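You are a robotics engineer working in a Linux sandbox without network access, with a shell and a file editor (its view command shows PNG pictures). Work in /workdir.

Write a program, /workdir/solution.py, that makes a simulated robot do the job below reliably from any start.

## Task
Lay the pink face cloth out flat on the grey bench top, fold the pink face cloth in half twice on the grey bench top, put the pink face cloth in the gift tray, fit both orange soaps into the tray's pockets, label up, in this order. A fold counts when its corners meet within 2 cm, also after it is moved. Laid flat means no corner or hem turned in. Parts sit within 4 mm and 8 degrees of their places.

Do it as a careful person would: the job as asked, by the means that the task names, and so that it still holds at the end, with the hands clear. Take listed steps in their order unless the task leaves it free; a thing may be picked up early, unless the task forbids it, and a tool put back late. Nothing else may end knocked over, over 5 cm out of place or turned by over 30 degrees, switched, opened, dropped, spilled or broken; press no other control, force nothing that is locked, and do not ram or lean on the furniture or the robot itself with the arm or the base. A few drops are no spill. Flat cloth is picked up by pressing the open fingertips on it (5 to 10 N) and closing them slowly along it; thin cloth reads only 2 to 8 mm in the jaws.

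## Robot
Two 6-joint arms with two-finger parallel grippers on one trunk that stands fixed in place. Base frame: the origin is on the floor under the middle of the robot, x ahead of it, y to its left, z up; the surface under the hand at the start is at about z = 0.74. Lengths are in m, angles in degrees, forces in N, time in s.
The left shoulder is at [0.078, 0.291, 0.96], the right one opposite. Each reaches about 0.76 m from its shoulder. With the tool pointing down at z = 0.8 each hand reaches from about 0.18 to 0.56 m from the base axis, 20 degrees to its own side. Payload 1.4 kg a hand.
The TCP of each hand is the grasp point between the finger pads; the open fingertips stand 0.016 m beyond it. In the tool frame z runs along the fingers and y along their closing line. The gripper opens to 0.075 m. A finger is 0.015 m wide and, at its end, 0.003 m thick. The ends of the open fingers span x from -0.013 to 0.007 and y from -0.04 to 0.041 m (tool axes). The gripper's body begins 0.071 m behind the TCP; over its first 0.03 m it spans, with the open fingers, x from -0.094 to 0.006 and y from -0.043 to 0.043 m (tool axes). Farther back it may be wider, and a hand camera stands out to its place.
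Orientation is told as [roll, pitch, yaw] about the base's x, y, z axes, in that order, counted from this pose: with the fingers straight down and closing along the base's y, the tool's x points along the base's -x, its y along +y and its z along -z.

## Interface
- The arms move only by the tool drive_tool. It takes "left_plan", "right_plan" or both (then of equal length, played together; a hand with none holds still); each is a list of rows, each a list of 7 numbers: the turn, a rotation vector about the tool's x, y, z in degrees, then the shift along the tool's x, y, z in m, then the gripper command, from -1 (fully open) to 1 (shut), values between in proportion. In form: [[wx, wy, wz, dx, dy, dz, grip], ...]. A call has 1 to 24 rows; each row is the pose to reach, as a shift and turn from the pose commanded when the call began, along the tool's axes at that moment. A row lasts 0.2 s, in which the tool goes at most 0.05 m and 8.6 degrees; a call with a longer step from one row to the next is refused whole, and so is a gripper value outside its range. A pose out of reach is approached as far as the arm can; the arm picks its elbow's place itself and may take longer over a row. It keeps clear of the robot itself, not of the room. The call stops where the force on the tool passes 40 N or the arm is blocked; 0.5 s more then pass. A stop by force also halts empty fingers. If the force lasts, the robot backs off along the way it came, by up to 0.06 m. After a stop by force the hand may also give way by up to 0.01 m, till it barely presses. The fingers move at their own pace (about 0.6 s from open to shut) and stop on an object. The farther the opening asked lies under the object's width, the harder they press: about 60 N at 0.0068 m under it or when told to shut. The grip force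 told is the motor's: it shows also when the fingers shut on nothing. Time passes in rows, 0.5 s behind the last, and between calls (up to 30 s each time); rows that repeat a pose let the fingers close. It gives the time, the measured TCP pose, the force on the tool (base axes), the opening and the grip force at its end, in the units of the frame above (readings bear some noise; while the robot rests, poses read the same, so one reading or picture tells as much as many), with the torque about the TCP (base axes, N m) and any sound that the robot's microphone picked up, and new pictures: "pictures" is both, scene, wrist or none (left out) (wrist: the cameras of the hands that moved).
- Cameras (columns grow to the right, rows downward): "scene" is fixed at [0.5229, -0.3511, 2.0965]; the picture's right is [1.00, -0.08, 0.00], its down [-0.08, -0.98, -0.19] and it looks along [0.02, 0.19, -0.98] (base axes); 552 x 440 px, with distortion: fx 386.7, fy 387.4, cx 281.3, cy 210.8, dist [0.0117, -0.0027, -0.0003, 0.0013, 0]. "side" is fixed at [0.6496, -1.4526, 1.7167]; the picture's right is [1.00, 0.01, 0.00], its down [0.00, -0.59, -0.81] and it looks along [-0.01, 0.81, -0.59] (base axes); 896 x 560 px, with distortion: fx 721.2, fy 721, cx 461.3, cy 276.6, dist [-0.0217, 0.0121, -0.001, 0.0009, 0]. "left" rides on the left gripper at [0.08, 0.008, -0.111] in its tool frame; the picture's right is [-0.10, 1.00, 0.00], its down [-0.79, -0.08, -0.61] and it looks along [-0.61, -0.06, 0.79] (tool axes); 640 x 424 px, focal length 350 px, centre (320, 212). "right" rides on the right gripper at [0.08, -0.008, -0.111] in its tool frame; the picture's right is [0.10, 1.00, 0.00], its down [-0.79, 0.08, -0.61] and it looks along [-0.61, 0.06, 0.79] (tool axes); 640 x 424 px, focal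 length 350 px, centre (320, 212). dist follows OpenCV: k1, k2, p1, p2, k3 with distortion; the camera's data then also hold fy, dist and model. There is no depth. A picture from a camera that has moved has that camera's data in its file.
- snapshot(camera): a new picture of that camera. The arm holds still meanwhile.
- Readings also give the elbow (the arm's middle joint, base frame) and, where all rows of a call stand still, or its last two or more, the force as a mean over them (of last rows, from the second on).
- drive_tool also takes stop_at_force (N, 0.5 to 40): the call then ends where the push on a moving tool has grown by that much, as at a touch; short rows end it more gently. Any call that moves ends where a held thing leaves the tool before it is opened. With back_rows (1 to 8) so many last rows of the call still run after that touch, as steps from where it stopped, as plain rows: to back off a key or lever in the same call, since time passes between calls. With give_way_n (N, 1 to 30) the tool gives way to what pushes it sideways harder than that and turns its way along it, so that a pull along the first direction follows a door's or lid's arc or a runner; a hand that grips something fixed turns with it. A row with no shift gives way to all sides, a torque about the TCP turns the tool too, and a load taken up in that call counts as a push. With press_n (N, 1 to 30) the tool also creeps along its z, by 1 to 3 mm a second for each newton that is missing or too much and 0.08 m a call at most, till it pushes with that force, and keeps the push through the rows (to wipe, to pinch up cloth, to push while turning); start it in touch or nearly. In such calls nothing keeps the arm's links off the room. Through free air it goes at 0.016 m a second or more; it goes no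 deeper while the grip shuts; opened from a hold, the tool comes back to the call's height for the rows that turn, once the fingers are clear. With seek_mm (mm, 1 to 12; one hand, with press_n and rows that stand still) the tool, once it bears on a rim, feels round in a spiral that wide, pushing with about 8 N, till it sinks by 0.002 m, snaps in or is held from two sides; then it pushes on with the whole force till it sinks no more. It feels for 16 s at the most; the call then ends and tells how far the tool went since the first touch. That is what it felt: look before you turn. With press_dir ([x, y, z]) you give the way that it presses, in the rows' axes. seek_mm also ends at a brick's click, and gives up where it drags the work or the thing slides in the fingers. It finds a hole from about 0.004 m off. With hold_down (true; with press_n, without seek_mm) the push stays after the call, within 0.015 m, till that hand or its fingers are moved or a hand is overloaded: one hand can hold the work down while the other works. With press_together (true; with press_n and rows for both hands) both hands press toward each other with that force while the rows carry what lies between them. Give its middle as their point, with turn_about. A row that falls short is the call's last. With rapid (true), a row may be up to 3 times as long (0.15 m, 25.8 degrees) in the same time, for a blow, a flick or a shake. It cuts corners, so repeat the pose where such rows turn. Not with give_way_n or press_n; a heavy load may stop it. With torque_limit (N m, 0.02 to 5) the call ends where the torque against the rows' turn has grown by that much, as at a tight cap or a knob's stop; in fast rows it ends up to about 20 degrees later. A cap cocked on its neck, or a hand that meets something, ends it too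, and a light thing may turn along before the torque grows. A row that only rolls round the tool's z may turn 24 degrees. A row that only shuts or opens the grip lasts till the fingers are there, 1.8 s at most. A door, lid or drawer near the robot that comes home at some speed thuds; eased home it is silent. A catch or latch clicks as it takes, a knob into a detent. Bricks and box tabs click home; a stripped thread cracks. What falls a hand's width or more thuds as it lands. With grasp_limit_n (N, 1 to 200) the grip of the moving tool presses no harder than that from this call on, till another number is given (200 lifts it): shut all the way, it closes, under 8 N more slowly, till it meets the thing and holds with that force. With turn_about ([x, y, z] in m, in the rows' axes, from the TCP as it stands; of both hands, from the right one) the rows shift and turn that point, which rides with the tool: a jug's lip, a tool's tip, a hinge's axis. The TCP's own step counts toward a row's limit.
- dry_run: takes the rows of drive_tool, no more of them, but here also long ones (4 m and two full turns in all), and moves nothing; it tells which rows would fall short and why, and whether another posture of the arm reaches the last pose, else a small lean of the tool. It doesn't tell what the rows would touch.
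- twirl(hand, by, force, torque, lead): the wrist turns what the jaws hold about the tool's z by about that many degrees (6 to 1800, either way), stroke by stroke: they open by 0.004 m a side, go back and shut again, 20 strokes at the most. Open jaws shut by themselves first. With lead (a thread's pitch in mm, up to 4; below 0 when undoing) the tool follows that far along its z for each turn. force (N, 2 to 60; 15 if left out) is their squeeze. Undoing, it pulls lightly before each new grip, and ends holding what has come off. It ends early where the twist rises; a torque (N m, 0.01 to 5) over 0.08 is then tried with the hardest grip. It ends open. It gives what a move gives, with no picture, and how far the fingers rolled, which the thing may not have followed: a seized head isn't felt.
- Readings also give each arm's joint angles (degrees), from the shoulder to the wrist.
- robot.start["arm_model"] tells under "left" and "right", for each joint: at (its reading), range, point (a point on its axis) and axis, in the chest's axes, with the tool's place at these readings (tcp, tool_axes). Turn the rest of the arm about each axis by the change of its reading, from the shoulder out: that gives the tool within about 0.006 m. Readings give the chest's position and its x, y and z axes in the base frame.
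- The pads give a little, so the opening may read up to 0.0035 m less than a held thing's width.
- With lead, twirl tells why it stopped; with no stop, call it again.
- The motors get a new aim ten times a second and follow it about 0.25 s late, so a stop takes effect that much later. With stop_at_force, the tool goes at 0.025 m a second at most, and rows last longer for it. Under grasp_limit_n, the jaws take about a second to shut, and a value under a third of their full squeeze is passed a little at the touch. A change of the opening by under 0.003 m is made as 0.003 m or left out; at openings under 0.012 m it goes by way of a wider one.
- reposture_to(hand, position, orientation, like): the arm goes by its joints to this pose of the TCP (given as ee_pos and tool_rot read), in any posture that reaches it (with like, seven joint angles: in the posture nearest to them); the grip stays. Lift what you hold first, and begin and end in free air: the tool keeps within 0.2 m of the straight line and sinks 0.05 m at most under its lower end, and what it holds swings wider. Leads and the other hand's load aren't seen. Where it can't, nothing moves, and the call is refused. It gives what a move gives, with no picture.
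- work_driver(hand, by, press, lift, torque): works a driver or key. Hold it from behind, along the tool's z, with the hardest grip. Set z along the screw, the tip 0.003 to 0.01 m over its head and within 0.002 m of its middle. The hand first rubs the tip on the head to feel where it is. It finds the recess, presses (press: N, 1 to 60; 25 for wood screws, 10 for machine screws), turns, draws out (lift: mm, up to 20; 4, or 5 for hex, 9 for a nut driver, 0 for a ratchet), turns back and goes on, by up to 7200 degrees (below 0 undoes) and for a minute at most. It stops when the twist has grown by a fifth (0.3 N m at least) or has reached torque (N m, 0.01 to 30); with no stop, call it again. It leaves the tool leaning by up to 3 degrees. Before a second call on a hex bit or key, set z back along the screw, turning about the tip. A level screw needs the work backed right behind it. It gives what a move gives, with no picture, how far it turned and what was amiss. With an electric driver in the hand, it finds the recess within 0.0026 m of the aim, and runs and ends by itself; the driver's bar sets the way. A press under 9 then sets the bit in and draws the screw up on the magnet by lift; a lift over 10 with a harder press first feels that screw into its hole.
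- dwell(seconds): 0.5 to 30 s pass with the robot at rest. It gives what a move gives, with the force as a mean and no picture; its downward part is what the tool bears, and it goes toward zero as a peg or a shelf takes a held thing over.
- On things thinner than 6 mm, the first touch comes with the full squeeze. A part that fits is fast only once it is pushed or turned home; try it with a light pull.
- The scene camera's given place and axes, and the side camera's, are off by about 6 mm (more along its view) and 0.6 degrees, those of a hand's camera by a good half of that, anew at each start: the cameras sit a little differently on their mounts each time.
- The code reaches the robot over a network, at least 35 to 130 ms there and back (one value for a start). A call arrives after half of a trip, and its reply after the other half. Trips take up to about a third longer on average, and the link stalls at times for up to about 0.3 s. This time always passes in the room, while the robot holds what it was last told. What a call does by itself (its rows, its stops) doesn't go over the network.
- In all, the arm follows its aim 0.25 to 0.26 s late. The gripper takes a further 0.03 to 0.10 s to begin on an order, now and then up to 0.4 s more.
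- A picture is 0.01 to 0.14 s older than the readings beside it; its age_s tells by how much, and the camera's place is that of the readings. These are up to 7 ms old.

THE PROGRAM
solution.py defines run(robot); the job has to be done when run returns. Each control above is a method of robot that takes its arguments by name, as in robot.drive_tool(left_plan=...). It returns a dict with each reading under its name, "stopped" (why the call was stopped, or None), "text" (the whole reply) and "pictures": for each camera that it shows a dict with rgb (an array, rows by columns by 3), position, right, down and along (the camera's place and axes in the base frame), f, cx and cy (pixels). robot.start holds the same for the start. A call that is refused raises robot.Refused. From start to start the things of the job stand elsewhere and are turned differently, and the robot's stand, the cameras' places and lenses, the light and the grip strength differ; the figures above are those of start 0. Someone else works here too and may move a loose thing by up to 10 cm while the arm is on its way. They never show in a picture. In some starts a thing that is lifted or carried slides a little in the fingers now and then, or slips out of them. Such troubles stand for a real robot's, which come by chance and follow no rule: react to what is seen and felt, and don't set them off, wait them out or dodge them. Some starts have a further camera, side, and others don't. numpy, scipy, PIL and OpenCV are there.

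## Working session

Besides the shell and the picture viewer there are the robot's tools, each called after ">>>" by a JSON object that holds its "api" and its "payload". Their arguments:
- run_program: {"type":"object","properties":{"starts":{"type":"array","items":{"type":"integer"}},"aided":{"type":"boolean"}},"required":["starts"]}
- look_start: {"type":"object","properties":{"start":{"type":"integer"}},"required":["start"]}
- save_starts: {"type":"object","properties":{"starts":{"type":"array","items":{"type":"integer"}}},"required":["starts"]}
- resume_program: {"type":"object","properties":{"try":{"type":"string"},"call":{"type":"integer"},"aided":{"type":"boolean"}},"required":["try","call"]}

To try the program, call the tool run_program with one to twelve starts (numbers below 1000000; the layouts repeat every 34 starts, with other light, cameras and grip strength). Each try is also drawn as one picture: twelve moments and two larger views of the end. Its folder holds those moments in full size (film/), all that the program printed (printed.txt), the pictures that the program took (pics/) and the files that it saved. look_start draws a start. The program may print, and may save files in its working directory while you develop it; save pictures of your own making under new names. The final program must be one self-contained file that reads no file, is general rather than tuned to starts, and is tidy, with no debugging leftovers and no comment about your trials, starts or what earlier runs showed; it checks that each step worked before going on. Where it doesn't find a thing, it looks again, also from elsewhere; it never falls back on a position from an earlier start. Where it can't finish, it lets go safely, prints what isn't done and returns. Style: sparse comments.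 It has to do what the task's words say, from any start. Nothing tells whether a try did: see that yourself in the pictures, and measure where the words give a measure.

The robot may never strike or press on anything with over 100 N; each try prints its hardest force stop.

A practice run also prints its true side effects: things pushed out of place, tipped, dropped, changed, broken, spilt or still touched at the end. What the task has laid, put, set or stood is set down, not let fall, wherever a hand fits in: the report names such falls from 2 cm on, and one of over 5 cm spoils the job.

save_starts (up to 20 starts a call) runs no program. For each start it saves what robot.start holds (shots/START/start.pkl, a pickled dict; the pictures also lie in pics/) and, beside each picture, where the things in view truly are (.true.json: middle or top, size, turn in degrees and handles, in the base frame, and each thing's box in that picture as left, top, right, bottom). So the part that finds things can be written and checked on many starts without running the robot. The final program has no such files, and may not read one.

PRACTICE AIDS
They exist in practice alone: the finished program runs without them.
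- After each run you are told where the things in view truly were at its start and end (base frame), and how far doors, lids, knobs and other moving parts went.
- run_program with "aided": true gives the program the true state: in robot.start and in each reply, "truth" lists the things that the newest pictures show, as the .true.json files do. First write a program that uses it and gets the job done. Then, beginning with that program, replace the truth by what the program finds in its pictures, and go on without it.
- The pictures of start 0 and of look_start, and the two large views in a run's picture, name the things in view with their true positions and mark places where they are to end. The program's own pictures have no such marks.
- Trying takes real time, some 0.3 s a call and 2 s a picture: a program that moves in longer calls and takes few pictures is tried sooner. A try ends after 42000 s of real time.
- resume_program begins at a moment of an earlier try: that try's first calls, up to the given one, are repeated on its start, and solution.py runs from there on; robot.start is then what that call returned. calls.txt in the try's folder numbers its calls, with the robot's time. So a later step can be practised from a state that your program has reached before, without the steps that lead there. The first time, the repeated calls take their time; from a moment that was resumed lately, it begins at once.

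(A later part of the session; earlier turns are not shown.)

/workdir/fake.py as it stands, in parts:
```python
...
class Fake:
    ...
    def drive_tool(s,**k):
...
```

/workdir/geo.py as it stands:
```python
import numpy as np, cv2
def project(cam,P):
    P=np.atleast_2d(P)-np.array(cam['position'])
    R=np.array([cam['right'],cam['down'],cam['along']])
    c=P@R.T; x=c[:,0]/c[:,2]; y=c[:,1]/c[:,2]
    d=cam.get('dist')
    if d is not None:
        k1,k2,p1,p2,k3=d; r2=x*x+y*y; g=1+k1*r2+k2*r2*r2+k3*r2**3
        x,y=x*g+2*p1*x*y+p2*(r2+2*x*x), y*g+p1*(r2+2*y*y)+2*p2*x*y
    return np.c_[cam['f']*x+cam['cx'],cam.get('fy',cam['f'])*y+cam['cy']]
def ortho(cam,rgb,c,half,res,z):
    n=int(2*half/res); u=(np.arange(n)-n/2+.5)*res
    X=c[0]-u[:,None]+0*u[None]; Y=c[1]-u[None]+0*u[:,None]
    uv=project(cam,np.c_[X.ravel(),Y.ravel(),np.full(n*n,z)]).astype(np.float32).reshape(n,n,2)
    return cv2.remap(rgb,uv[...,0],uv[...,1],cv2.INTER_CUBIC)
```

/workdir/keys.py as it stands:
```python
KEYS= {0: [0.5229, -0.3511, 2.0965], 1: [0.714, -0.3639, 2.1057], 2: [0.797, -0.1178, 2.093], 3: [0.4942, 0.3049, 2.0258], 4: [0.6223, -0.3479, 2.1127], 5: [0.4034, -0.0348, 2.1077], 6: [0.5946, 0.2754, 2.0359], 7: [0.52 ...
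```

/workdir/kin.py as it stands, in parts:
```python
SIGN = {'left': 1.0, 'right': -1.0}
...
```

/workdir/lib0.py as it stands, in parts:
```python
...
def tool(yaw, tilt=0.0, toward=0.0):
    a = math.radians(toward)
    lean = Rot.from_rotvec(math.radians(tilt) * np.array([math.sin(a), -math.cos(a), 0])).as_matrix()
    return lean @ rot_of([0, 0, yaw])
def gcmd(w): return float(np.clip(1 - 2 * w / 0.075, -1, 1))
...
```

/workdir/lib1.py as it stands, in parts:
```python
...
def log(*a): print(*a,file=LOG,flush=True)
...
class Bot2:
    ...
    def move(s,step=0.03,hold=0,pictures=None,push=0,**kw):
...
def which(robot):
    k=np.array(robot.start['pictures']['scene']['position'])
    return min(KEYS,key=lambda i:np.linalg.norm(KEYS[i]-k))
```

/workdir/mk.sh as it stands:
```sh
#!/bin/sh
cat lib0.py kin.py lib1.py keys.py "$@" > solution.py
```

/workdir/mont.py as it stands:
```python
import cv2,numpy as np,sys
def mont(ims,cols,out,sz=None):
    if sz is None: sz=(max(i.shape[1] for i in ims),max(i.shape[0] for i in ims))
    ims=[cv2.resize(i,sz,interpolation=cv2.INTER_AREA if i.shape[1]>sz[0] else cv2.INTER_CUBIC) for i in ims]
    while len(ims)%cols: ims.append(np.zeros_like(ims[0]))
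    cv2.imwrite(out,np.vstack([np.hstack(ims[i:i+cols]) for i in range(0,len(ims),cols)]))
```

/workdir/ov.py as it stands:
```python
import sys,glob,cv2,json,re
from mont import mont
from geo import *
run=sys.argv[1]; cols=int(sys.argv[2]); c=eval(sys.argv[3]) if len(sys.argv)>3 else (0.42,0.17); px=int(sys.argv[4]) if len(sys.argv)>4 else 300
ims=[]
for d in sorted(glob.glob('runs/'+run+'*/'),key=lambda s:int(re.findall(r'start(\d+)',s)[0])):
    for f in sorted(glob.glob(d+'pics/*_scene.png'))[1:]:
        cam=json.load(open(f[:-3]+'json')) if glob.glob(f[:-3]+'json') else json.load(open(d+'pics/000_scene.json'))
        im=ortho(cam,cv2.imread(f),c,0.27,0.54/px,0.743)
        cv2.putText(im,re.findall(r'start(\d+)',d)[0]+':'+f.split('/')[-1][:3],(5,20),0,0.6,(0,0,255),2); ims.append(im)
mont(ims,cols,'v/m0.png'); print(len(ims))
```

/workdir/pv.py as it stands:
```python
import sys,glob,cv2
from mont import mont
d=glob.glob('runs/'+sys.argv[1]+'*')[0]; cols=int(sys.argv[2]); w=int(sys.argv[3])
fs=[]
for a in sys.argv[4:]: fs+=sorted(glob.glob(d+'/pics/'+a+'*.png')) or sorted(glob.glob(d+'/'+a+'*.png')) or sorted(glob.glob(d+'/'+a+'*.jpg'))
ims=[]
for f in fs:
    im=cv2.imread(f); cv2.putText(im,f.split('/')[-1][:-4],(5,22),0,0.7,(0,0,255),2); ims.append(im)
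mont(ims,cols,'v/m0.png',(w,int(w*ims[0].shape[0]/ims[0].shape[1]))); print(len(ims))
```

View /workdir/start0/pics/000_side.png

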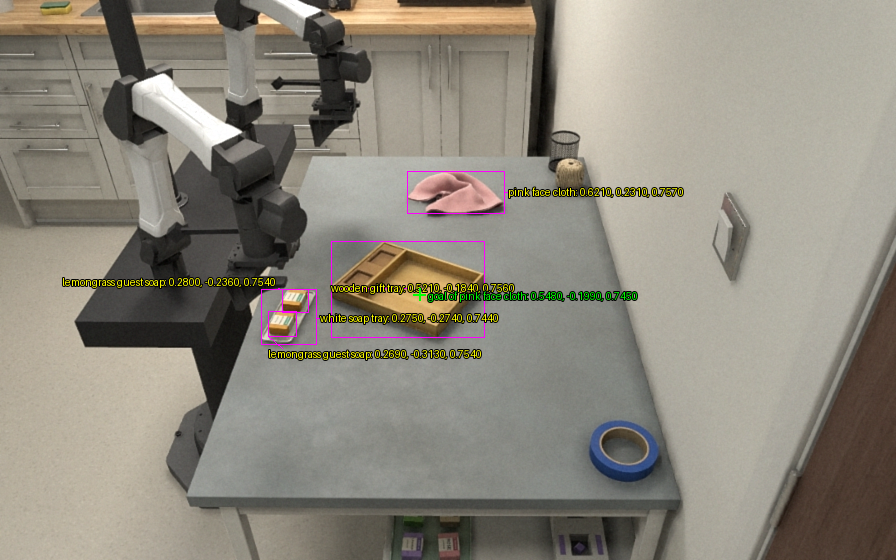

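```bash
cd /workdir; python3 pv.py 007_start21 4 480 028 031 032 035 039 041 043 046; python3 - <<'E'
import shutil; shutil.copy('/workdir/v/m0.png','/workdir/v/m1.png')
E
python3 ov.py 007 9 "(0.42,0.17)" 210
```

```text
12
52
```

View /workdir/v/m1.png

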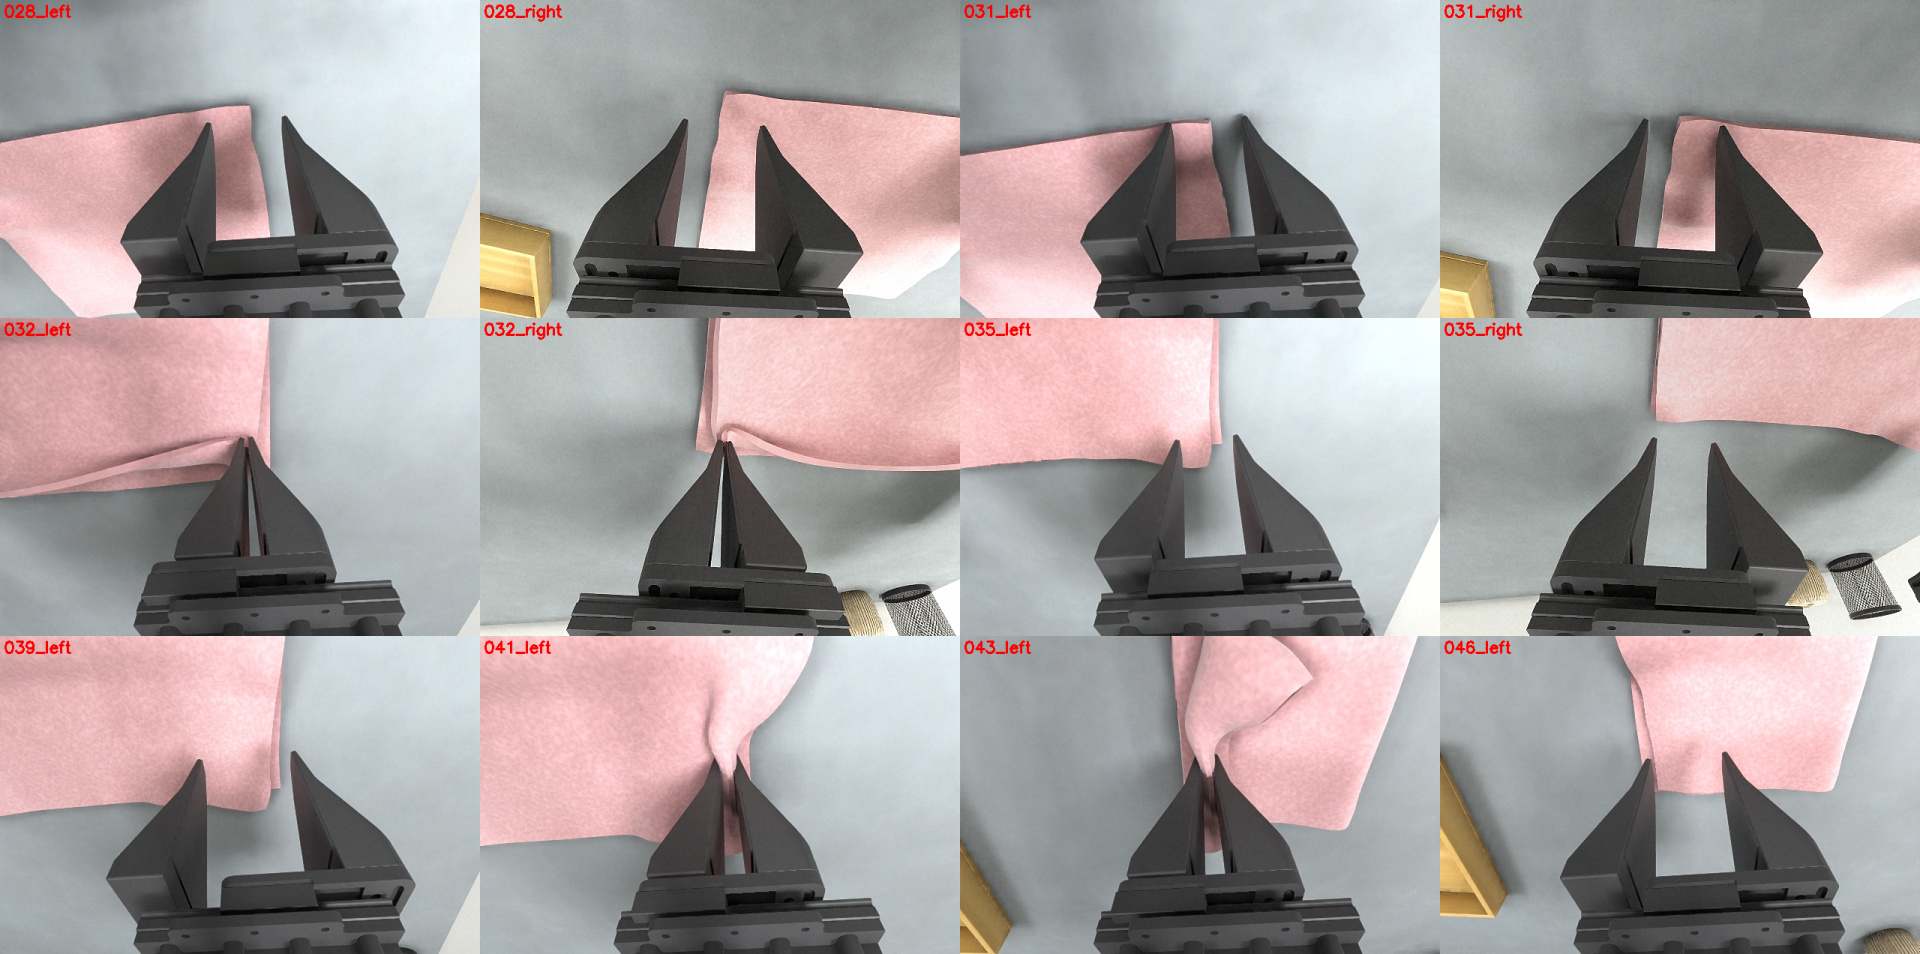

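View /workdir/v/m0.png

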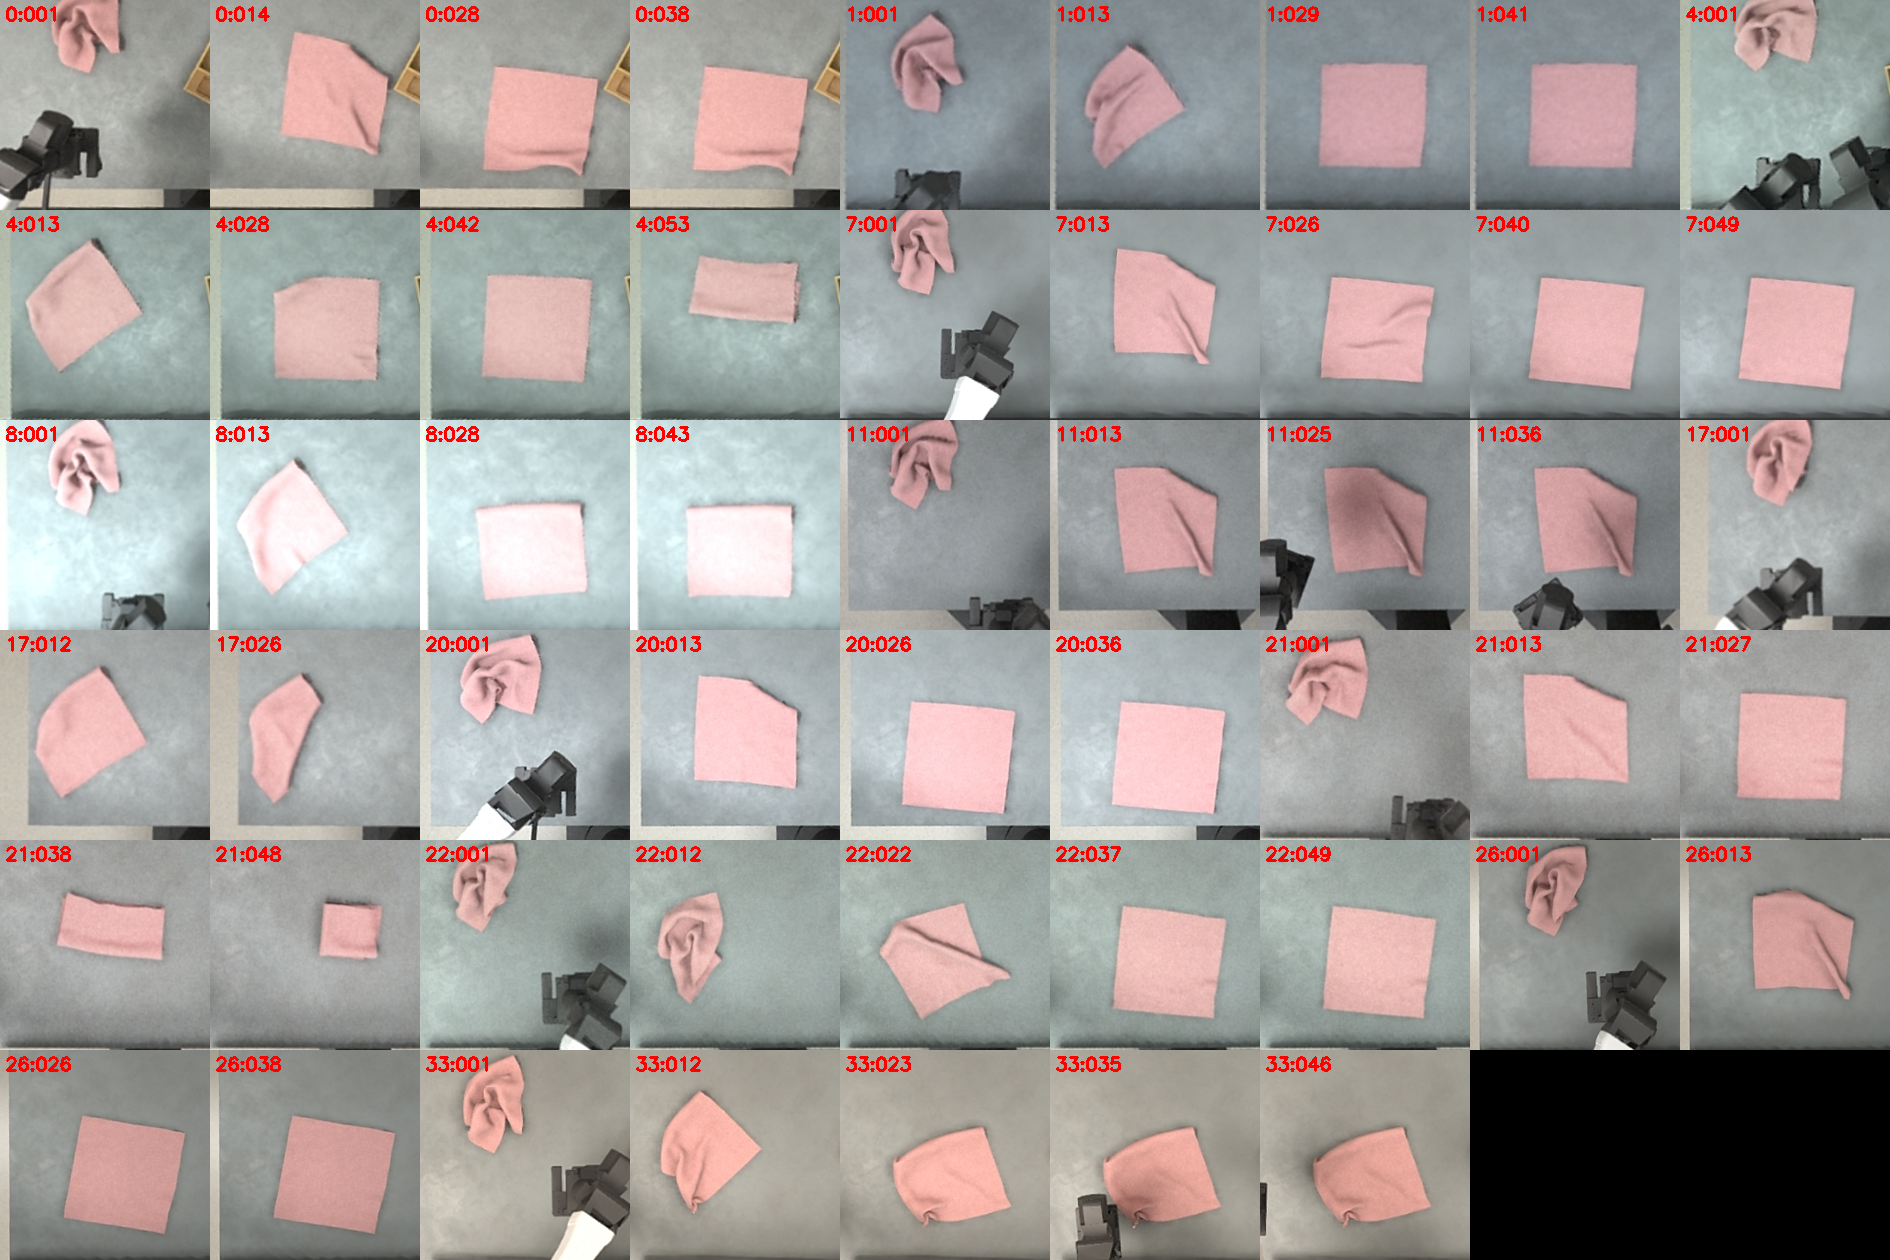

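```bash
cd /workdir; for d in runs/007_start*; do echo == $d; grep -h "^pinch\|^carry\|  |" $d/log.txt | sed 's/ e=\[[^]]*\]//; s/ rot=\[[^]]*\]//' | cut -c1-190 | grep -v "ff=5[5-9]" ; done | cut -c1-200 | head -90
```

```text
== runs/007_start0
pinch    t=12.6/60 l p=[0.5617 0.1491 0.7577] F=[-1.72, 0.75, 9.15] w=0.0039 ff=60.3 
carry    t=15.8/98 l p=[0.3013 0.033  0.7604] F=[0.3, 0.8, 3.8] w=0.0039 ff=60.2 
   | ['stopped in row 3 (right hand): the held thing left the tool; the commanded pose is now the measured one']
pinch    t=30.6/176 l p=[0.3429 0.2516 0.7588] F=[-0.43, 0.91, 10.7] w=0.0246 ff=0.0 stopped in row 3 (right hand): the held thing left the tool; the commanded pose is now the measured one
pinch    t=30.6/176 r p=[0.2949 0.0264 0.7597] F=[0.74, 0.76, 10.67] w=0.0226 ff=1.4 stopped in row 3 (right hand): the held thing left the tool; the commanded pose is now the measured one
carry2   t=35.4/235 l p=[0.5511 0.2631 1.0282] F=[-11.22, 0.72, -6.0] w=0.0039 ff=13.3 
carry2   t=35.4/235 r p=[0.5494 0.0342 1.0344] F=[-0.99, 0.2, -1.78] w=0.0047 ff=11.7 
carry2   t=40.7/303 l p=[0.2636 0.2633 0.7601] F=[0.8, 0.4, 5.1] w=0.0039 ff=12.3 
carry2   t=40.7/303 r p=[0.2667 0.0377 0.7609] F=[5.7, 7.8, -1.8] w=0.0047 ff=10.9 
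   | ["right hand out of reach, approached as far as the arm can: row 8 (row 8: the arm would meet the robot's body; short by 0.034 m and 5.0 degrees)"]
   | ["right hand out of reach, approached as far as the arm can: row 1 (row 1: the arm would meet the robot's body; short by 0.012 m and 0.0 degrees)"]
   | ["right hand out of reach, approached as far as the arm can: row 1 (row 1: the arm would meet the robot's body; short by 0.014 m and 1.0 degrees)"]
pinch    t=50.6/360 l p=[0.2383 0.409  0.8346] F=[0.2, -0.1, 2.9] w=0.0357 ff=0.0 
pinch    t=50.6/360 r p=[ 0.2285 -0.3211  0.8447] F=[4.8, -2.2, 0.2] w=0.0357 ff=0.0 
carry2   t=55.4/372 l p=[0.3952 0.6017 0.8559] F=[-9.6, -8.3, -1.8] w=0.0 ff=45.8 
carry2   t=55.4/372 r p=[ 0.3288 -0.5187  0.8754] F=[-4.8, 6.0, -1.2] w=0.0 ff=45.8 
   | ['right hand out of reach, approached as far as the arm can: row 11 (row 11: joint 4 at its end (1 is at the shoulder); short by 0.012 m and 2.0 degrees)']
== runs/007_start1
pinch    t=14.3/97 l p=[0.4128 0.1854 0.7574] F=[-0.74, 0.22, 10.31] w=0.0086 ff=37.2 
carry    t=16.3/126 l p=[0.2782 0.2687 0.7607] F=[4.2, -1.2, 0.4] w=0.0032 ff=54.8 
pinch    t=44.2/369 l p=[0.2686 0.2899 0.7572] F=[0.01, 0.46, 11.05] w=0.0032 ff=48.5 
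pinch    t=44.2/369 r p=[0.4031 0.1062 0.7614] F=[-7.73, -8.28, 10.77] w=0.0065 ff=6.4 
carry2   t=50.4/435 l p=[0.5491 0.2634 1.0302] F=[-13.24, 1.21, -7.56] w=0.0025 ff=44.7 
carry2   t=50.4/435 r p=[0.5467 0.0361 1.0232] F=[-0.96, 0.3, -3.68] w=0.0036 ff=53.9 
carry2   t=55.7/490 l p=[0.267  0.2623 0.7616] F=[0.4, 0.7, 4.0] w=0.0022 ff=44.4 
carry2   t=55.7/490 r p=[0.2734 0.0399 0.7675] F=[5.3, 6.9, -0.7] w=0.0036 ff=54.4 
   | ['stops so far: 1', 'stopped in row 22 (left hand): the arm was blocked (arm near the other arm); the commanded pose is now the measured one']
   | ['left hand out of reach, approached as far as the arm can: row 7 (row 7: the arm would meet the other arm; short by 0.012 m and 0.0 degrees)', 'right hand out of reach, approached as f
   | ['stops so far: 1']
pinch    t=77.2/585 l p=[0.2525 0.2598 0.7648] F=[0.07, 1.14, 2.81] w=0.0 ff=41.5 
pinch    t=77.2/585 r p=[0.2712 0.0419 0.7652] F=[0.66, -0.29, 2.39] w=0.0 ff=5.6 
   | ['stops so far: 1']
carry2   t=82.0/598 l p=[0.513  0.2658 0.7818] F=[-10.1, 0.8, 0.6] w=0.0 ff=41.4 
carry2   t=82.0/598 r p=[0.5147 0.0156 0.7901] F=[-0.1, 0.7, 1.9] w=0.0 ff=6.4 
   | ['stops so far: 1']
   | ['stops so far: 1']
   | ['stops so far: 1']
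== runs/007_start11
pinch    t=14.8/114 l p=[0.5269 0.1664 0.7565] F=[-2.22, 0.75, 9.61] w=0.005 ff=53.1 
carry    t=17.8/154 l p=[0.3034 0.032  0.7602] F=[1.4, 2.0, 5.9] w=0.005 ff=53.1 
   | ['left hand out of reach, approached as far as the arm can: row 15 (row 15: the arm would meet the other arm; short by 0.004 m and 1.0 degrees)']
   | ['right hand out of reach, approached as far as the arm can: row 2 (row 2: the arm would meet the other arm; short by 0.004 m and 0.0 degrees)']
pinch    t=31.6/224 l p=[0.3109 0.2346 0.82  ] F=[0.32, 0.91, 3.13] w=0.0 ff=40.2 
pinch    t=31.6/224 r p=[0.2984 0.036  0.8157] F=[-1.02, -1.04, 2.19] w=0.0 ff=39.9 
   | ['right hand out of reach, approached as far as the arm can: row 8 (row 8: joint 4 at its end (1 is at the shoulder); short by 0.012 m and 0.0 degrees)']
carry2   t=33.8/234 l p=[0.3886 0.2575 0.9506] F=[-6.9, 0.9, -2.4] w=0.0 ff=40.9 
carry2   t=33.8/234 r p=[0.3728 0.0398 0.9478] F=[-7.4, -6.8, -2.6] w=0.0 ff=41.0 
   | ['right hand out of reach, approached as far as the arm can: row 1 (row 1: joint 4 at its end (1 is at the shoulder); short by 0.008 m and 2.0 degrees)']
carry2   t=34.6/240 l p=[0.3722 0.2604 0.9553] F=[-2.5, 0.7, -2.5] w=0.0 ff=40.5 
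carry2   t=34.6/240 r p=[0.3622 0.0329 0.9372] F=[6.9, 7.2, 3.4] w=0.0 ff=40.9 
   | ['right hand out of reach, approached as far as the arm can: row 1 (row 1: joint 4 at its end (1 is at the shoulder); short by 0.037 m and 0.0 degrees)']
   | ['left hand out of reach, approached as far as the arm can: row 5 (row 5: joint 4 at its end (1 is at the shoulder); short by 0.012 m and 4.0 degrees)']
   | ["right hand out of reach, approached as far as the arm can: row 9 (row 9: the arm would meet the robot's body; short by 0.027 m and 4.0 degrees)"]
   | ["right hand out of reach, approached as far as the arm can: row 1 (row 1: the arm would meet the robot's body; short by 0.004 m and 0.0 degrees)"]
   | ["right hand out of reach, approached as far as the arm can: row 1 (row 1: the arm would meet the robot's body; short by 0.015 m and 1.0 degrees)"]
pinch    t=42.8/267 l p=[0.2832 0.2276 0.9299] F=[3.3, -1.3, 2.1] w=0.04 ff=0.0 
pinch    t=42.8/267 r p=[0.1837 0.0082 0.8648] F=[-2.7, -5.8, 0.2] w=0.04 ff=0.0 
   | ['left hand out of reach, approached as far as the arm can: row 7 (row 7: joint 4 at its end (1 is at the shoulder); short by 0.017 m and 0.0 degrees)']
carry2   t=44.8/274 l p=[0.3348 0.231  1.0394] F=[-7.8, 1.2, -5.9] w=0.0 ff=40.5 
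carry2   t=44.8/274 r p=[0.245  0.017  1.0002] F=[-4.6, -6.2, -4.6] w=0.0 ff=41.2 
   | ['left hand out of reach, approached as far as the arm can: row 1 (row 1: joint 4 at its end (1 is at the shoulder); short by 0.014 m and 2.0 degrees)']
carry2   t=45.7/280 l p=[0.3315 0.2322 1.0394] F=[-5.0, 0.6, -3.2] w=0.0 ff=40.7 
carry2   t=45.7/280 r p=[0.2338 0.0097 0.9973] F=[-1.1, -4.1, -0.9] w=0.0 ff=40.9 
   | ['left hand out of reach, approached as far as the arm can: row 1 (row 1: joint 4 at its end (1 is at the shoulder); short by 0.044 m and 2.0 degrees)']
   | ['left hand out of reach, approached as far as the arm can: row 2 (row 2: joint 4 at its end (1 is at the shoulder); short by 0.014 m and 4.0 degrees)']
== runs/007_start17
pinch    t=9.7/51 l p=[0.4905 0.1779 0.7572] F=[-2.95, 0.7, 9.6] w=0.0035 ff=37.5 
carry    t=12.3/84 l p=[0.281  0.2705 0.7622] F=[3.0, -1.7, -2.1] w=0.0032 ff=37.0 
pinch    t=34.4/269 l p=[0.2797 0.278  0.757 ] F=[-0.24, 1.33, 12.45] w=0.0032 ff=39.4 
pinch    t=34.4/269 r p=[0.41   0.0788 0.7593] F=[-6.54, -7.13, 9.56] w=0.0 ff=7.7 
   | ['stopped in row 6 (right hand): the held thing left the tool; the commanded pose is now the measured one']
carry2   t=36.8/300 l p=[0.2893 0.2749 0.7997] F=[0.6, 1.1, 0.5] w=0.003 ff=38.3 stopped in row 6 (right hand): the held thing left the tool; the commanded pose is now the measured one
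carry2   t=36.8/300 r p=[0.4128 0.0821 0.7989] F=[3.5, 3.4, 0.3] w=0.0 ff=8.1 stopped in row 6 (right hand): the held thing left the tool; the commanded pose is now the measured one
carry2   t=41.6/354 l p=[0.2592 0.2691 0.7617] F=[0.2, 2.1, 4.2] w=0.0024 ff=34.9 
carry2   t=41.6/354 r p=[0.2667 0.0278 0.7586] F=[5.1, 7.1, -3.3] w=0.0 ff=7.9 
  | EXC 0))
== runs/007_start20
pinch    t=10.3/58 l p=[0.4969 0.1597 0.7567] F=[4.13, -0.97, 8.88] w=0.0039 ff=54.8 
carry    t=13.4/103 l p=[0.297  0.0295 0.7599] F=[1.5, 0.9, 3.4] w=0.0039 ff=54.4 
pinch    t=27.1/192 l p=[0.3254 0.2635 0.7574] F=[0.38, -0.12, 11.35] w=0.0033 ff=48.0 
pinch    t=27.1/192 r p=[0.3041 0.0306 0.7565] F=[-2.34, -2.0, 9.55] w=0.0036 ff=43.6 
carry2   t=32.1/267 l p=[0.5484 0.263  1.0295] F=[-13.33, 0.46, -7.52] w=0.0027 ff=44.2 
carry2   t=32.1/267 r p=[0.5492 0.0332 1.0226] F=[0.49, 1.22, -3.42] w=0.0036 ff=43.3 
carry2   t=35.6/321 l p=[0.2633 0.2632 0.7618] F=[0.2, 0.4, 4.0] w=0.0027 ff=44.2 
carry2   t=35.6/321 r p=[0.2666 0.0345 0.7589] F=[5.4, 7.1, -2.8] w=0.0033 ff=43.0 
   | ["right hand out of reach, approached as far as the arm can: row 9 (row 9: the arm would meet the robot's body; short by 0.013 m and 3.0 degrees)"]
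pinch    t=48.6/387 l p=[0.2346 0.4215 0.8085] F=[-0.57, 1.59, 3.11] w=0.0 ff=39.4 
pinch    t=48.6/387 r p=[ 0.2207 -0.3379  0.7995] F=[0.28, -1.25, 3.2] w=0.0 ff=42.9 
carry2   t=53.4/400 l p=[0.2389 0.6836 0.8293] F=[-4.1, -8.3, -0.4] w=0.0 ff=39.7 
```

```bash
cd /workdir; cat > e6.py <<'E'
import re
def rows_of(b,h,L):
    p0,R0=b.cmd[h]
    return [[*map(float,np.degrees(Rot.from_matrix(R0.T@R).as_rotvec())),*map(float,R0.T@(np.array(p)-p0)),-1.0] for p,R in L]
def dry(b,**k):
    try: return b.r.dry_run(**{h+'_plan':rows_of(b,h,L) for h,L in k.items()})['text'].replace('\n',' | ')
    except Exception as e: return 'EXC '+str(e)
def main(robot):
    b=Bot2(robot); n=which(robot)
    b.move(step=0.045,left=[([0.36,0.36,0.92],tool(0),None)],right=[([0.36,-0.36,0.92],tool(0),None)])
    if n==0:
        for h in SIGN:
            for y in (0.5,0.4,0.3,0.2,0.1,0.0,-0.1):
                for yaw in (-135,-90,-45,0,45,90,135):
                    R=tool(yaw); yy=y*SIGN[h]
                    log('B',h,yy,yaw,dry(b,**{h:[([0.36,yy,0.88],R),([0.36,yy,0.756],R),([0.12,yy,0.756],R)]}))
    if n==1:
        for h in ('left',):
            for z in (0.80,0.85,0.90,0.95):
              for y in (0.5,0.3,0.1,0.0):
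                for yaw in (-90,-45,0,45,90):
                    R=tool(yaw); yy=y*SIGN[h]
                    log('Z',h,z,yy,yaw,dry(b,**{h:[([0.36,yy,0.88],R),([0.36,yy,z],R),([0.12,yy,z],R)]}))
    if n in (2,3):
        x=0.30 if n==2 else 0.48
        for t in (0,15,30):
            for yl in (-90,-45,0,45,90):
                for yr in (-90,-45,0,45,90):
                    Rl=tool(yl,t,-90); Rr=tool(yr,t,90)
                    log('A',x,t,yl,yr,dry(b,left=[([x,0.25,0.85],Rl),([x,0.25,0.756],Rl),([x,0.25,0.756],Rl)],right=[([x,-0.15,0.85],Rr),([x,-0.15,0.756],Rr),([x,0.22,0.756],Rr)]))
    if n>=4:
        def g(ws,hold=0,**k):
            z=[0.0]*6; rows=[z+[gcmd(w)] for w in ws]; rows+=[rows[-1]]*hold; t=b.last['time_s']
            b.last=robot.drive_tool(left_plan=rows,right_plan=rows,**k); L=b.last
            log(ws,hold,k,round(L['time_s']-t,2),[(L[h+'_width'],L[h+'_finger_force']) for h in SIGN],L['stopped'])
        for it in range(4):
            for ws in ([0.032,0.024,0.016,0.008,0],[0.03,0.02,0],[0.028,0.014,0],[0]):
                g([0.04]); g(ws,1); g([0],1)
        for it in range(3):
            g([0.04],grasp_limit_n=200); g([0],grasp_limit_n=50); g([0],1)
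def run(robot):
    import traceback
    try: main(robot)
    except Exception: log('  | EXC',traceback.format_exc()[-600:])
E
./mk.sh e6.py
```

```text
(no output)
```

>>> {"api": "run_program", "payload": {"starts": [0,1,2,3,4,5], "aided": true}}

```text
start 0: the program ran to its end; ended at 8 s after 99 calls; force stops 0; side effects: none; picture: runs/008_start0/film.png
truly, at the start (base frame, m): pink face cloth middle [0.621, 0.231, 0.757], its own corners [[0.614, 0.257, 0.742], [0.493, 0.218, 0.745], [0.547, 0.137, 0.75], [0.703, 0.164, 0.743]], 41% lying open; grey bench top top [0.595, -0.13, 0.74], turned -90.0 degrees; gift tray top [0.548, -0.199, 0.745], turned 151.0 degrees; wooden gift tray middle [0.521, -0.184, 0.756], turned 151.0 degrees; lemongrass guest soap middle [0.28, -0.236, 0.754], turned -98.0 degrees; lemongrass guest soap middle [0.269, -0.313, 0.754], turned -98.0 degrees; white soap tray middle [0.275, -0.274, 0.744], turned -98.0 degrees
truly, at the end (base frame, m): pink face cloth middle [0.621, 0.231, 0.757], its own corners [[0.614, 0.257, 0.742], [0.493, 0.218, 0.745], [0.547, 0.137, 0.75], [0.703, 0.164, 0.743]], 41% lying open; grey bench top top [0.595, -0.13, 0.74], turned -90.0 degrees; gift tray top [0.548, -0.199, 0.745], turned 151.0 degrees; wooden gift tray middle [0.521, -0.184, 0.756], turned 151.0 degrees; lemongrass guest soap middle [0.28, -0.236, 0.754], turned -98.0 degrees; lemongrass guest soap middle [0.269, -0.313, 0.754], turned -98.0 degrees; white soap tray middle [0.275, -0.274, 0.744], turned -98.0 degrees

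start 1: the program ran to its end; ended at 8 s after 81 calls; force stops 0; side effects: none; picture: runs/008_start1/film.png
truly, at the start (base frame, m): pink face cloth middle [0.524, 0.221, 0.757], its own corners [[0.512, 0.242, 0.743], [0.402, 0.179, 0.75], [0.48, 0.116, 0.748], [0.617, 0.178, 0.743]], 40% lying open; grey bench top top [0.545, -0.18, 0.74], turned -90.0 degrees; gift tray top [0.403, -0.285, 0.745], turned -84.0 degrees; wooden gift tray middle [0.406, -0.315, 0.756], turned -84.0 degrees; lemongrass guest soap middle [0.24, -0.281, 0.754], turned -90.0 degrees; lemongrass guest soap middle [0.24, -0.359, 0.754], turned -90.0 degrees; white soap tray middle [0.24, -0.32, 0.744], turned -90.0 degrees
truly, at the end (base frame, m): pink face cloth middle [0.524, 0.221, 0.757], its own corners [[0.512, 0.242, 0.743], [0.402, 0.179, 0.75], [0.48, 0.116, 0.748], [0.617, 0.178, 0.743]], 40% lying open; grey bench top top [0.545, -0.18, 0.74], turned -90.0 degrees; gift tray top [0.403, -0.285, 0.745], turned -84.0 degrees; wooden gift tray middle [0.406, -0.315, 0.756], turned -84.0 degrees; lemongrass guest soap middle [0.24, -0.281, 0.754], turned -90.0 degrees; lemongrass guest soap middle [0.24, -0.359, 0.754], turned -90.0 degrees; white soap tray middle [0.24, -0.32, 0.744], turned -90.0 degrees

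start 2: the program ran to its end; ended at 10 s after 76 calls; force stops 0; side effects: none; picture: runs/008_start2/film.png
truly, at the start (base frame, m): pink face cloth middle [0.692, 0.328, 0.758], its own corners [[0.685, 0.354, 0.743], [0.561, 0.329, 0.745], [0.607, 0.318, 0.764], [0.762, 0.249, 0.743]], 36% lying open; grey bench top top [0.595, -0.13, 0.74], turned -90.0 degrees; gift tray top [0.57, -0.204, 0.745], turned 169.0 degrees; wooden gift tray middle [0.54, -0.198, 0.756], turned 169.0 degrees; lemongrass guest soap middle [0.282, -0.236, 0.754], turned -97.0 degrees; lemongrass guest soap middle [0.273, -0.313, 0.754], turned -97.0 degrees; white soap tray middle [0.277, -0.274, 0.744], turned -97.0 degrees
truly, at the end (base frame, m): pink face cloth middle [0.692, 0.328, 0.758], its own corners [[0.685, 0.354, 0.743], [0.561, 0.329, 0.745], [0.607, 0.318, 0.764], [0.762, 0.249, 0.743]], 36% lying open; grey bench top top [0.595, -0.13, 0.74], turned -90.0 degrees; gift tray top [0.57, -0.204, 0.745], turned 169.0 degrees; wooden gift tray middle [0.54, -0.198, 0.756], turned 169.0 degrees; lemongrass guest soap middle [0.282, -0.236, 0.754], turned -97.0 degrees; lemongrass guest soap middle [0.273, -0.313, 0.754], turned -97.0 degrees; white soap tray middle [0.277, -0.274, 0.744], turned -97.0 degrees

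start 3: the program ran to its end; ended at 7 s after 76 calls; force stops 0; side effects: none; picture: runs/008_start3/film.png
truly, at the start (base frame, m): pink face cloth middle [0.609, 0.209, 0.757], its own corners [[0.583, 0.229, 0.743], [0.484, 0.196, 0.745], [0.522, 0.184, 0.76], [0.68, 0.132, 0.744]], 36% lying open; grey bench top top [0.545, -0.18, 0.74], turned -90.0 degrees; gift tray top [0.497, -0.19, 0.745], turned -136.0 degrees; wooden gift tray middle [0.475, -0.211, 0.756], turned -136.0 degrees; lemongrass guest soap middle [0.235, -0.256, 0.754], turned -84.0 degrees; lemongrass guest soap middle [0.244, -0.333, 0.754], turned -84.0 degrees; white soap tray middle [0.24, -0.295, 0.744], turned -84.0 degrees
truly, at the end (base frame, m): pink face cloth middle [0.609, 0.209, 0.757], its own corners [[0.583, 0.229, 0.743], [0.484, 0.196, 0.745], [0.522, 0.184, 0.76], [0.68, 0.132, 0.744]], 36% lying open; grey bench top top [0.545, -0.18, 0.74], turned -90.0 degrees; gift tray top [0.497, -0.19, 0.745], turned -136.0 degrees; wooden gift tray middle [0.475, -0.211, 0.756], turned -136.0 degrees; lemongrass guest soap middle [0.235, -0.256, 0.754], turned -84.0 degrees; lemongrass guest soap middle [0.244, -0.333, 0.754], turned -84.0 degrees; white soap tray middle [0.24, -0.295, 0.744], turned -84.0 degrees

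start 4: the program ran to its end; ended at 74 s after 58 calls; force stops 0; side effects: none; picture: runs/008_start4/film.png
truly, at the start (base frame, m): pink face cloth middle [0.625, 0.208, 0.755], its own corners [[0.624, 0.242, 0.742], [0.502, 0.247, 0.746], [0.527, 0.112, 0.743], [0.686, 0.118, 0.743]], 48% lying open; grey bench top top [0.545, -0.18, 0.74], turned -90.0 degrees; gift tray top [0.438, -0.208, 0.745], turned -79.0 degrees; wooden gift tray middle [0.444, -0.238, 0.756], turned -79.0 degrees; lemongrass guest soap middle [0.237, -0.267, 0.754], turned -87.0 degrees; lemongrass guest soap middle [0.241, -0.345, 0.754], turned -87.0 degrees; white soap tray middle [0.239, -0.306, 0.744], turned -87.0 degrees
truly, at the end (base frame, m): pink face cloth middle [0.625, 0.208, 0.755], its own corners [[0.624, 0.242, 0.742], [0.502, 0.247, 0.746], [0.527, 0.112, 0.743], [0.686, 0.118, 0.743]], 48% lying open; grey bench top top [0.545, -0.18, 0.74], turned -90.0 degrees; gift tray top [0.438, -0.208, 0.745], turned -79.0 degrees; wooden gift tray middle [0.444, -0.238, 0.756], turned -79.0 degrees; lemongrass guest soap middle [0.237, -0.267, 0.754], turned -87.0 degrees; lemongrass guest soap middle [0.241, -0.345, 0.754], turned -87.0 degrees; white soap tray middle [0.239, -0.306, 0.744], turned -87.0 degrees

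start 5: the program ran to its end; ended at 71 s after 58 calls; force stops 0; side effects: none; picture: runs/008_start5/film.png
truly, at the start (base frame, m): pink face cloth middle [0.594, 0.407, 0.757], its own corners [[0.586, 0.433, 0.743], [0.467, 0.4, 0.745], [0.505, 0.36, 0.759], [0.668, 0.336, 0.743]], 39% lying open; grey bench top top [0.595, -0.03, 0.74], turned -90.0 degrees; gift tray top [0.557, -0.186, 0.745], turned -109.0 degrees; wooden gift tray middle [0.547, -0.215, 0.756], turned -109.0 degrees; lemongrass guest soap middle [0.295, -0.103, 0.754], turned -91.0 degrees; lemongrass guest soap middle [0.294, -0.181, 0.754], turned -91.0 degrees; white soap tray middle [0.295, -0.142, 0.744], turned -91.0 degrees
truly, at the end (base frame, m): pink face cloth middle [0.594, 0.407, 0.757], its own corners [[0.586, 0.433, 0.743], [0.467, 0.4, 0.745], [0.505, 0.36, 0.759], [0.668, 0.336, 0.743]], 39% lying open; grey bench top top [0.595, -0.03, 0.74], turned -90.0 degrees; gift tray top [0.557, -0.186, 0.745], turned -109.0 degrees; wooden gift tray middle [0.547, -0.215, 0.756], turned -109.0 degrees; lemongrass guest soap middle [0.295, -0.103, 0.754], turned -91.0 degrees; lemongrass guest soap middle [0.294, -0.181, 0.754], turned -91.0 degrees; white soap tray middle [0.295, -0.142, 0.744], turned -91.0 degrees
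```

```bash
cd /workdir; head -c 1500 runs/008_start0/log.txt; echo; head -c 1500 runs/008_start2/log.txt; echo; grep -v "^\[0.04\]" runs/008_start4/log.txt | cut -c1-130
```

```text
B left 0.5 -135 left hand would fall short: row 1, 2, 3 (row 1: joint 6 at its end (1 is at the shoulder); short by 0.041 m and 39.0 degrees; no clear posture reaches the last pose from here)
B left 0.5 -90 left hand would fall short: row 3 (row 3: joint 6 at its end (1 is at the shoulder); short by 0.23 m and 1.0 degrees; no clear posture reaches the last pose from here)
B left 0.5 -45 left hand would fall short: row 3 (row 3: the arm would meet the robot's body; short by 0.066 m and 0.0 degrees; no clear posture reaches the last pose from here)
B left 0.5 0 every row is in reach
B left 0.5 45 every row is in reach
B left 0.5 90 every row is in reach
B left 0.5 135 every row is in reach
B left 0.4 -135 left hand would fall short: row 1, 2, 3 (row 1: joint 6 at its end (1 is at the shoulder); short by 0.012 m and 27.0 degrees; no clear posture reaches the last pose from here)
B left 0.4 -90 left hand would fall short: row 3 (row 3: the arm would meet the robot's body; short by 0.111 m and 0.0 degrees; no clear posture reaches the last pose from here)
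B left 0.4 -45 left hand would fall short: row 3 (row 3: the arm would meet the robot's body; short by 0.093 m and 0.0 degrees; no clear posture reaches the last pose from here)
B left 0.4 0 left hand would fall short: row 3 (row 3: the arm would meet the robot's body; short by 0.057 m and 0.0 degrees; no clear posture reaches the last pose from here)
B left 0.4 45 left hand would fall short: row 3 (row 3: the arm would meet the 
A 0.3 0 -90 -90 right hand would fall short: row 3 (row 3: joint 6 at its end (1 is at the shoulder); short by 0.348 m and 0.0 degrees; no clear posture reaches the last pose from here)
A 0.3 0 -90 -45 right hand would fall short: row 3 (row 3: the arm would meet the other arm; short by 0.132 m and 0.0 degrees; no clear posture reaches the last pose from here; it does with the tool turned by [15.0, 0.0, 0.0] degrees about the base axes)
A 0.3 0 -90 0 right hand would fall short: row 3 (row 3: the arm would meet the other arm; short by 0.166 m and 0.0 degrees; no clear posture reaches the last pose from here; it does with the tool turned by [30.0, 0.0, 0.0] degrees about the base axes)
A 0.3 0 -90 45 right hand would fall short: row 3 (row 3: the arm would meet the other arm; short by 0.195 m and 0.0 degrees; no clear posture reaches the last pose from here; it does with the tool turned by [30.0, 0.0, 0.0] degrees about the base axes)
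A 0.3 0 -90 90 right hand would fall short: row 3 (row 3: the arm would meet the other arm; short by 0.195 m and 0.0 degrees; no clear posture reaches the last pose from here; it does with the tool turned by [30.0, 0.0, 0.0] degrees about the base axes)
A 0.3 0 -45 -90 right hand would fall short: row 3 (row 3: joint 6 at its end (1 is at the shoulder); short by 0.348 m and 0.0 degrees; no clear posture reaches the last pose from here)
A 0.3 0 -45 -45 right hand would fall short: row 3 (row 3: the arm would meet the other arm; short by 0.103 m an
[0.032, 0.024, 0.016, 0.008, 0] 1 {} 2.0 [(0.0, 40.8), (0.0, 40.6)] None
[0] 1 {} 1.0 [(0.0, 40.2), (0.0, 40.6)] None
[0.03, 0.02, 0] 1 {} 1.8 [(0.0, 40.7), (0.0, 41.2)] None
[0] 1 {} 0.9 [(0.0, 41.0), (0.0, 41.2)] None
[0.028, 0.014, 0] 1 {} 1.6 [(0.0, 40.9), (0.0, 40.8)] None
[0] 1 {} 1.0 [(0.0, 40.7), (0.0, 40.7)] None
[0] 1 {} 1.4 [(0.0, 40.9), (0.0, 41.0)] None
[0] 1 {} 1.0 [(0.0, 40.6), (0.0, 41.1)] None
[0.032, 0.024, 0.016, 0.008, 0] 1 {} 2.0 [(0.0, 40.5), (0.0, 40.8)] None
[0] 1 {} 1.0 [(0.0, 40.6), (0.0, 40.9)] None
[0.03, 0.02, 0] 1 {} 1.8 [(0.0, 40.9), (0.0, 41.2)] None
[0] 1 {} 1.0 [(0.0, 41.1), (0.0, 40.8)] None
[0.028, 0.014, 0] 1 {} 2.0 [(0.0, 40.4), (0.0, 40.0)] None
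[0] 1 {} 1.0 [(0.0, 40.8), (0.0, 41.1)] None
[0] 1 {} 1.2 [(0.0, 40.8), (0.0, 40.6)] None
[0] 1 {} 1.0 [(0.0, 40.6), (0.0, 40.9)] None
[0.032, 0.024, 0.016, 0.008, 0] 1 {} 1.9 [(0.0, 41.5), (0.0, 40.9)] None
[0] 1 {} 1.0 [(0.0, 41.0), (0.0, 40.4)] None
[0.03, 0.02, 0] 1 {} 1.6 [(0.0, 40.7), (0.0, 41.0)] None
[0] 1 {} 1.0 [(0.0, 41.2), (0.0, 40.9)] None
[0.028, 0.014, 0] 1 {} 1.6 [(0.0, 40.4), (0.0, 40.7)] None
[0] 1 {} 0.9 [(0.0, 40.6), (0.0, 40.6)] None
[0] 1 {} 1.2 [(0.0, 40.7), (0.0, 41.2)] None
[0] 1 {} 1.2 [(0.0, 40.7), (0.0, 40.3)] None
[0.032, 0.024, 0.016, 0.008, 0] 1 {} 2.8 [(0.0, 41.1), (0.0, 40.5)] None
[0] 1 {} 1.0 [(0.0, 41.0), (0.0, 40.8)] None
[0.03, 0.02, 0] 1 {} 1.8 [(0.0, 41.0), (0.0, 40.7)] None
[0] 1 {} 1.0 [(0.0, 41.2), (0.0, 41.1)] None
[0.028, 0.014, 0] 1 {} 2.0 [(0.0, 40.9), (0.0, 40.8)] None
[0] 1 {} 1.0 [(0.0, 41.5), (0.0, 40.4)] None
[0] 1 {} 1.2 [(0.0, 40.5), (0.0, 41.2)] None
[0] 1 {} 1.0 [(0.0, 40.5), (0.0, 40.4)] None
[0] 0 {'grasp_limit_n': 50} 1.1 [(0.0, 41.2), (0.0, 40.4)] None
[0] 1 {} 1.0 [(0.0, 40.9), (0.0, 40.7)] None
[0] 0 {'grasp_limit_n': 50} 1.0 [(0.0, 41.0), (0.0, 41.3)] None
[0] 1 {} 1.0 [(0.0, 41.0), (0.0, 40.6)] None
[0] 0 {'grasp_limit_n': 50} 1.4 [(0.0, 40.7), (0.0, 40.6)] None
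[0] 1 {} 0.9 [(0.0, 40.8), (0.0, 40.7)] None
```

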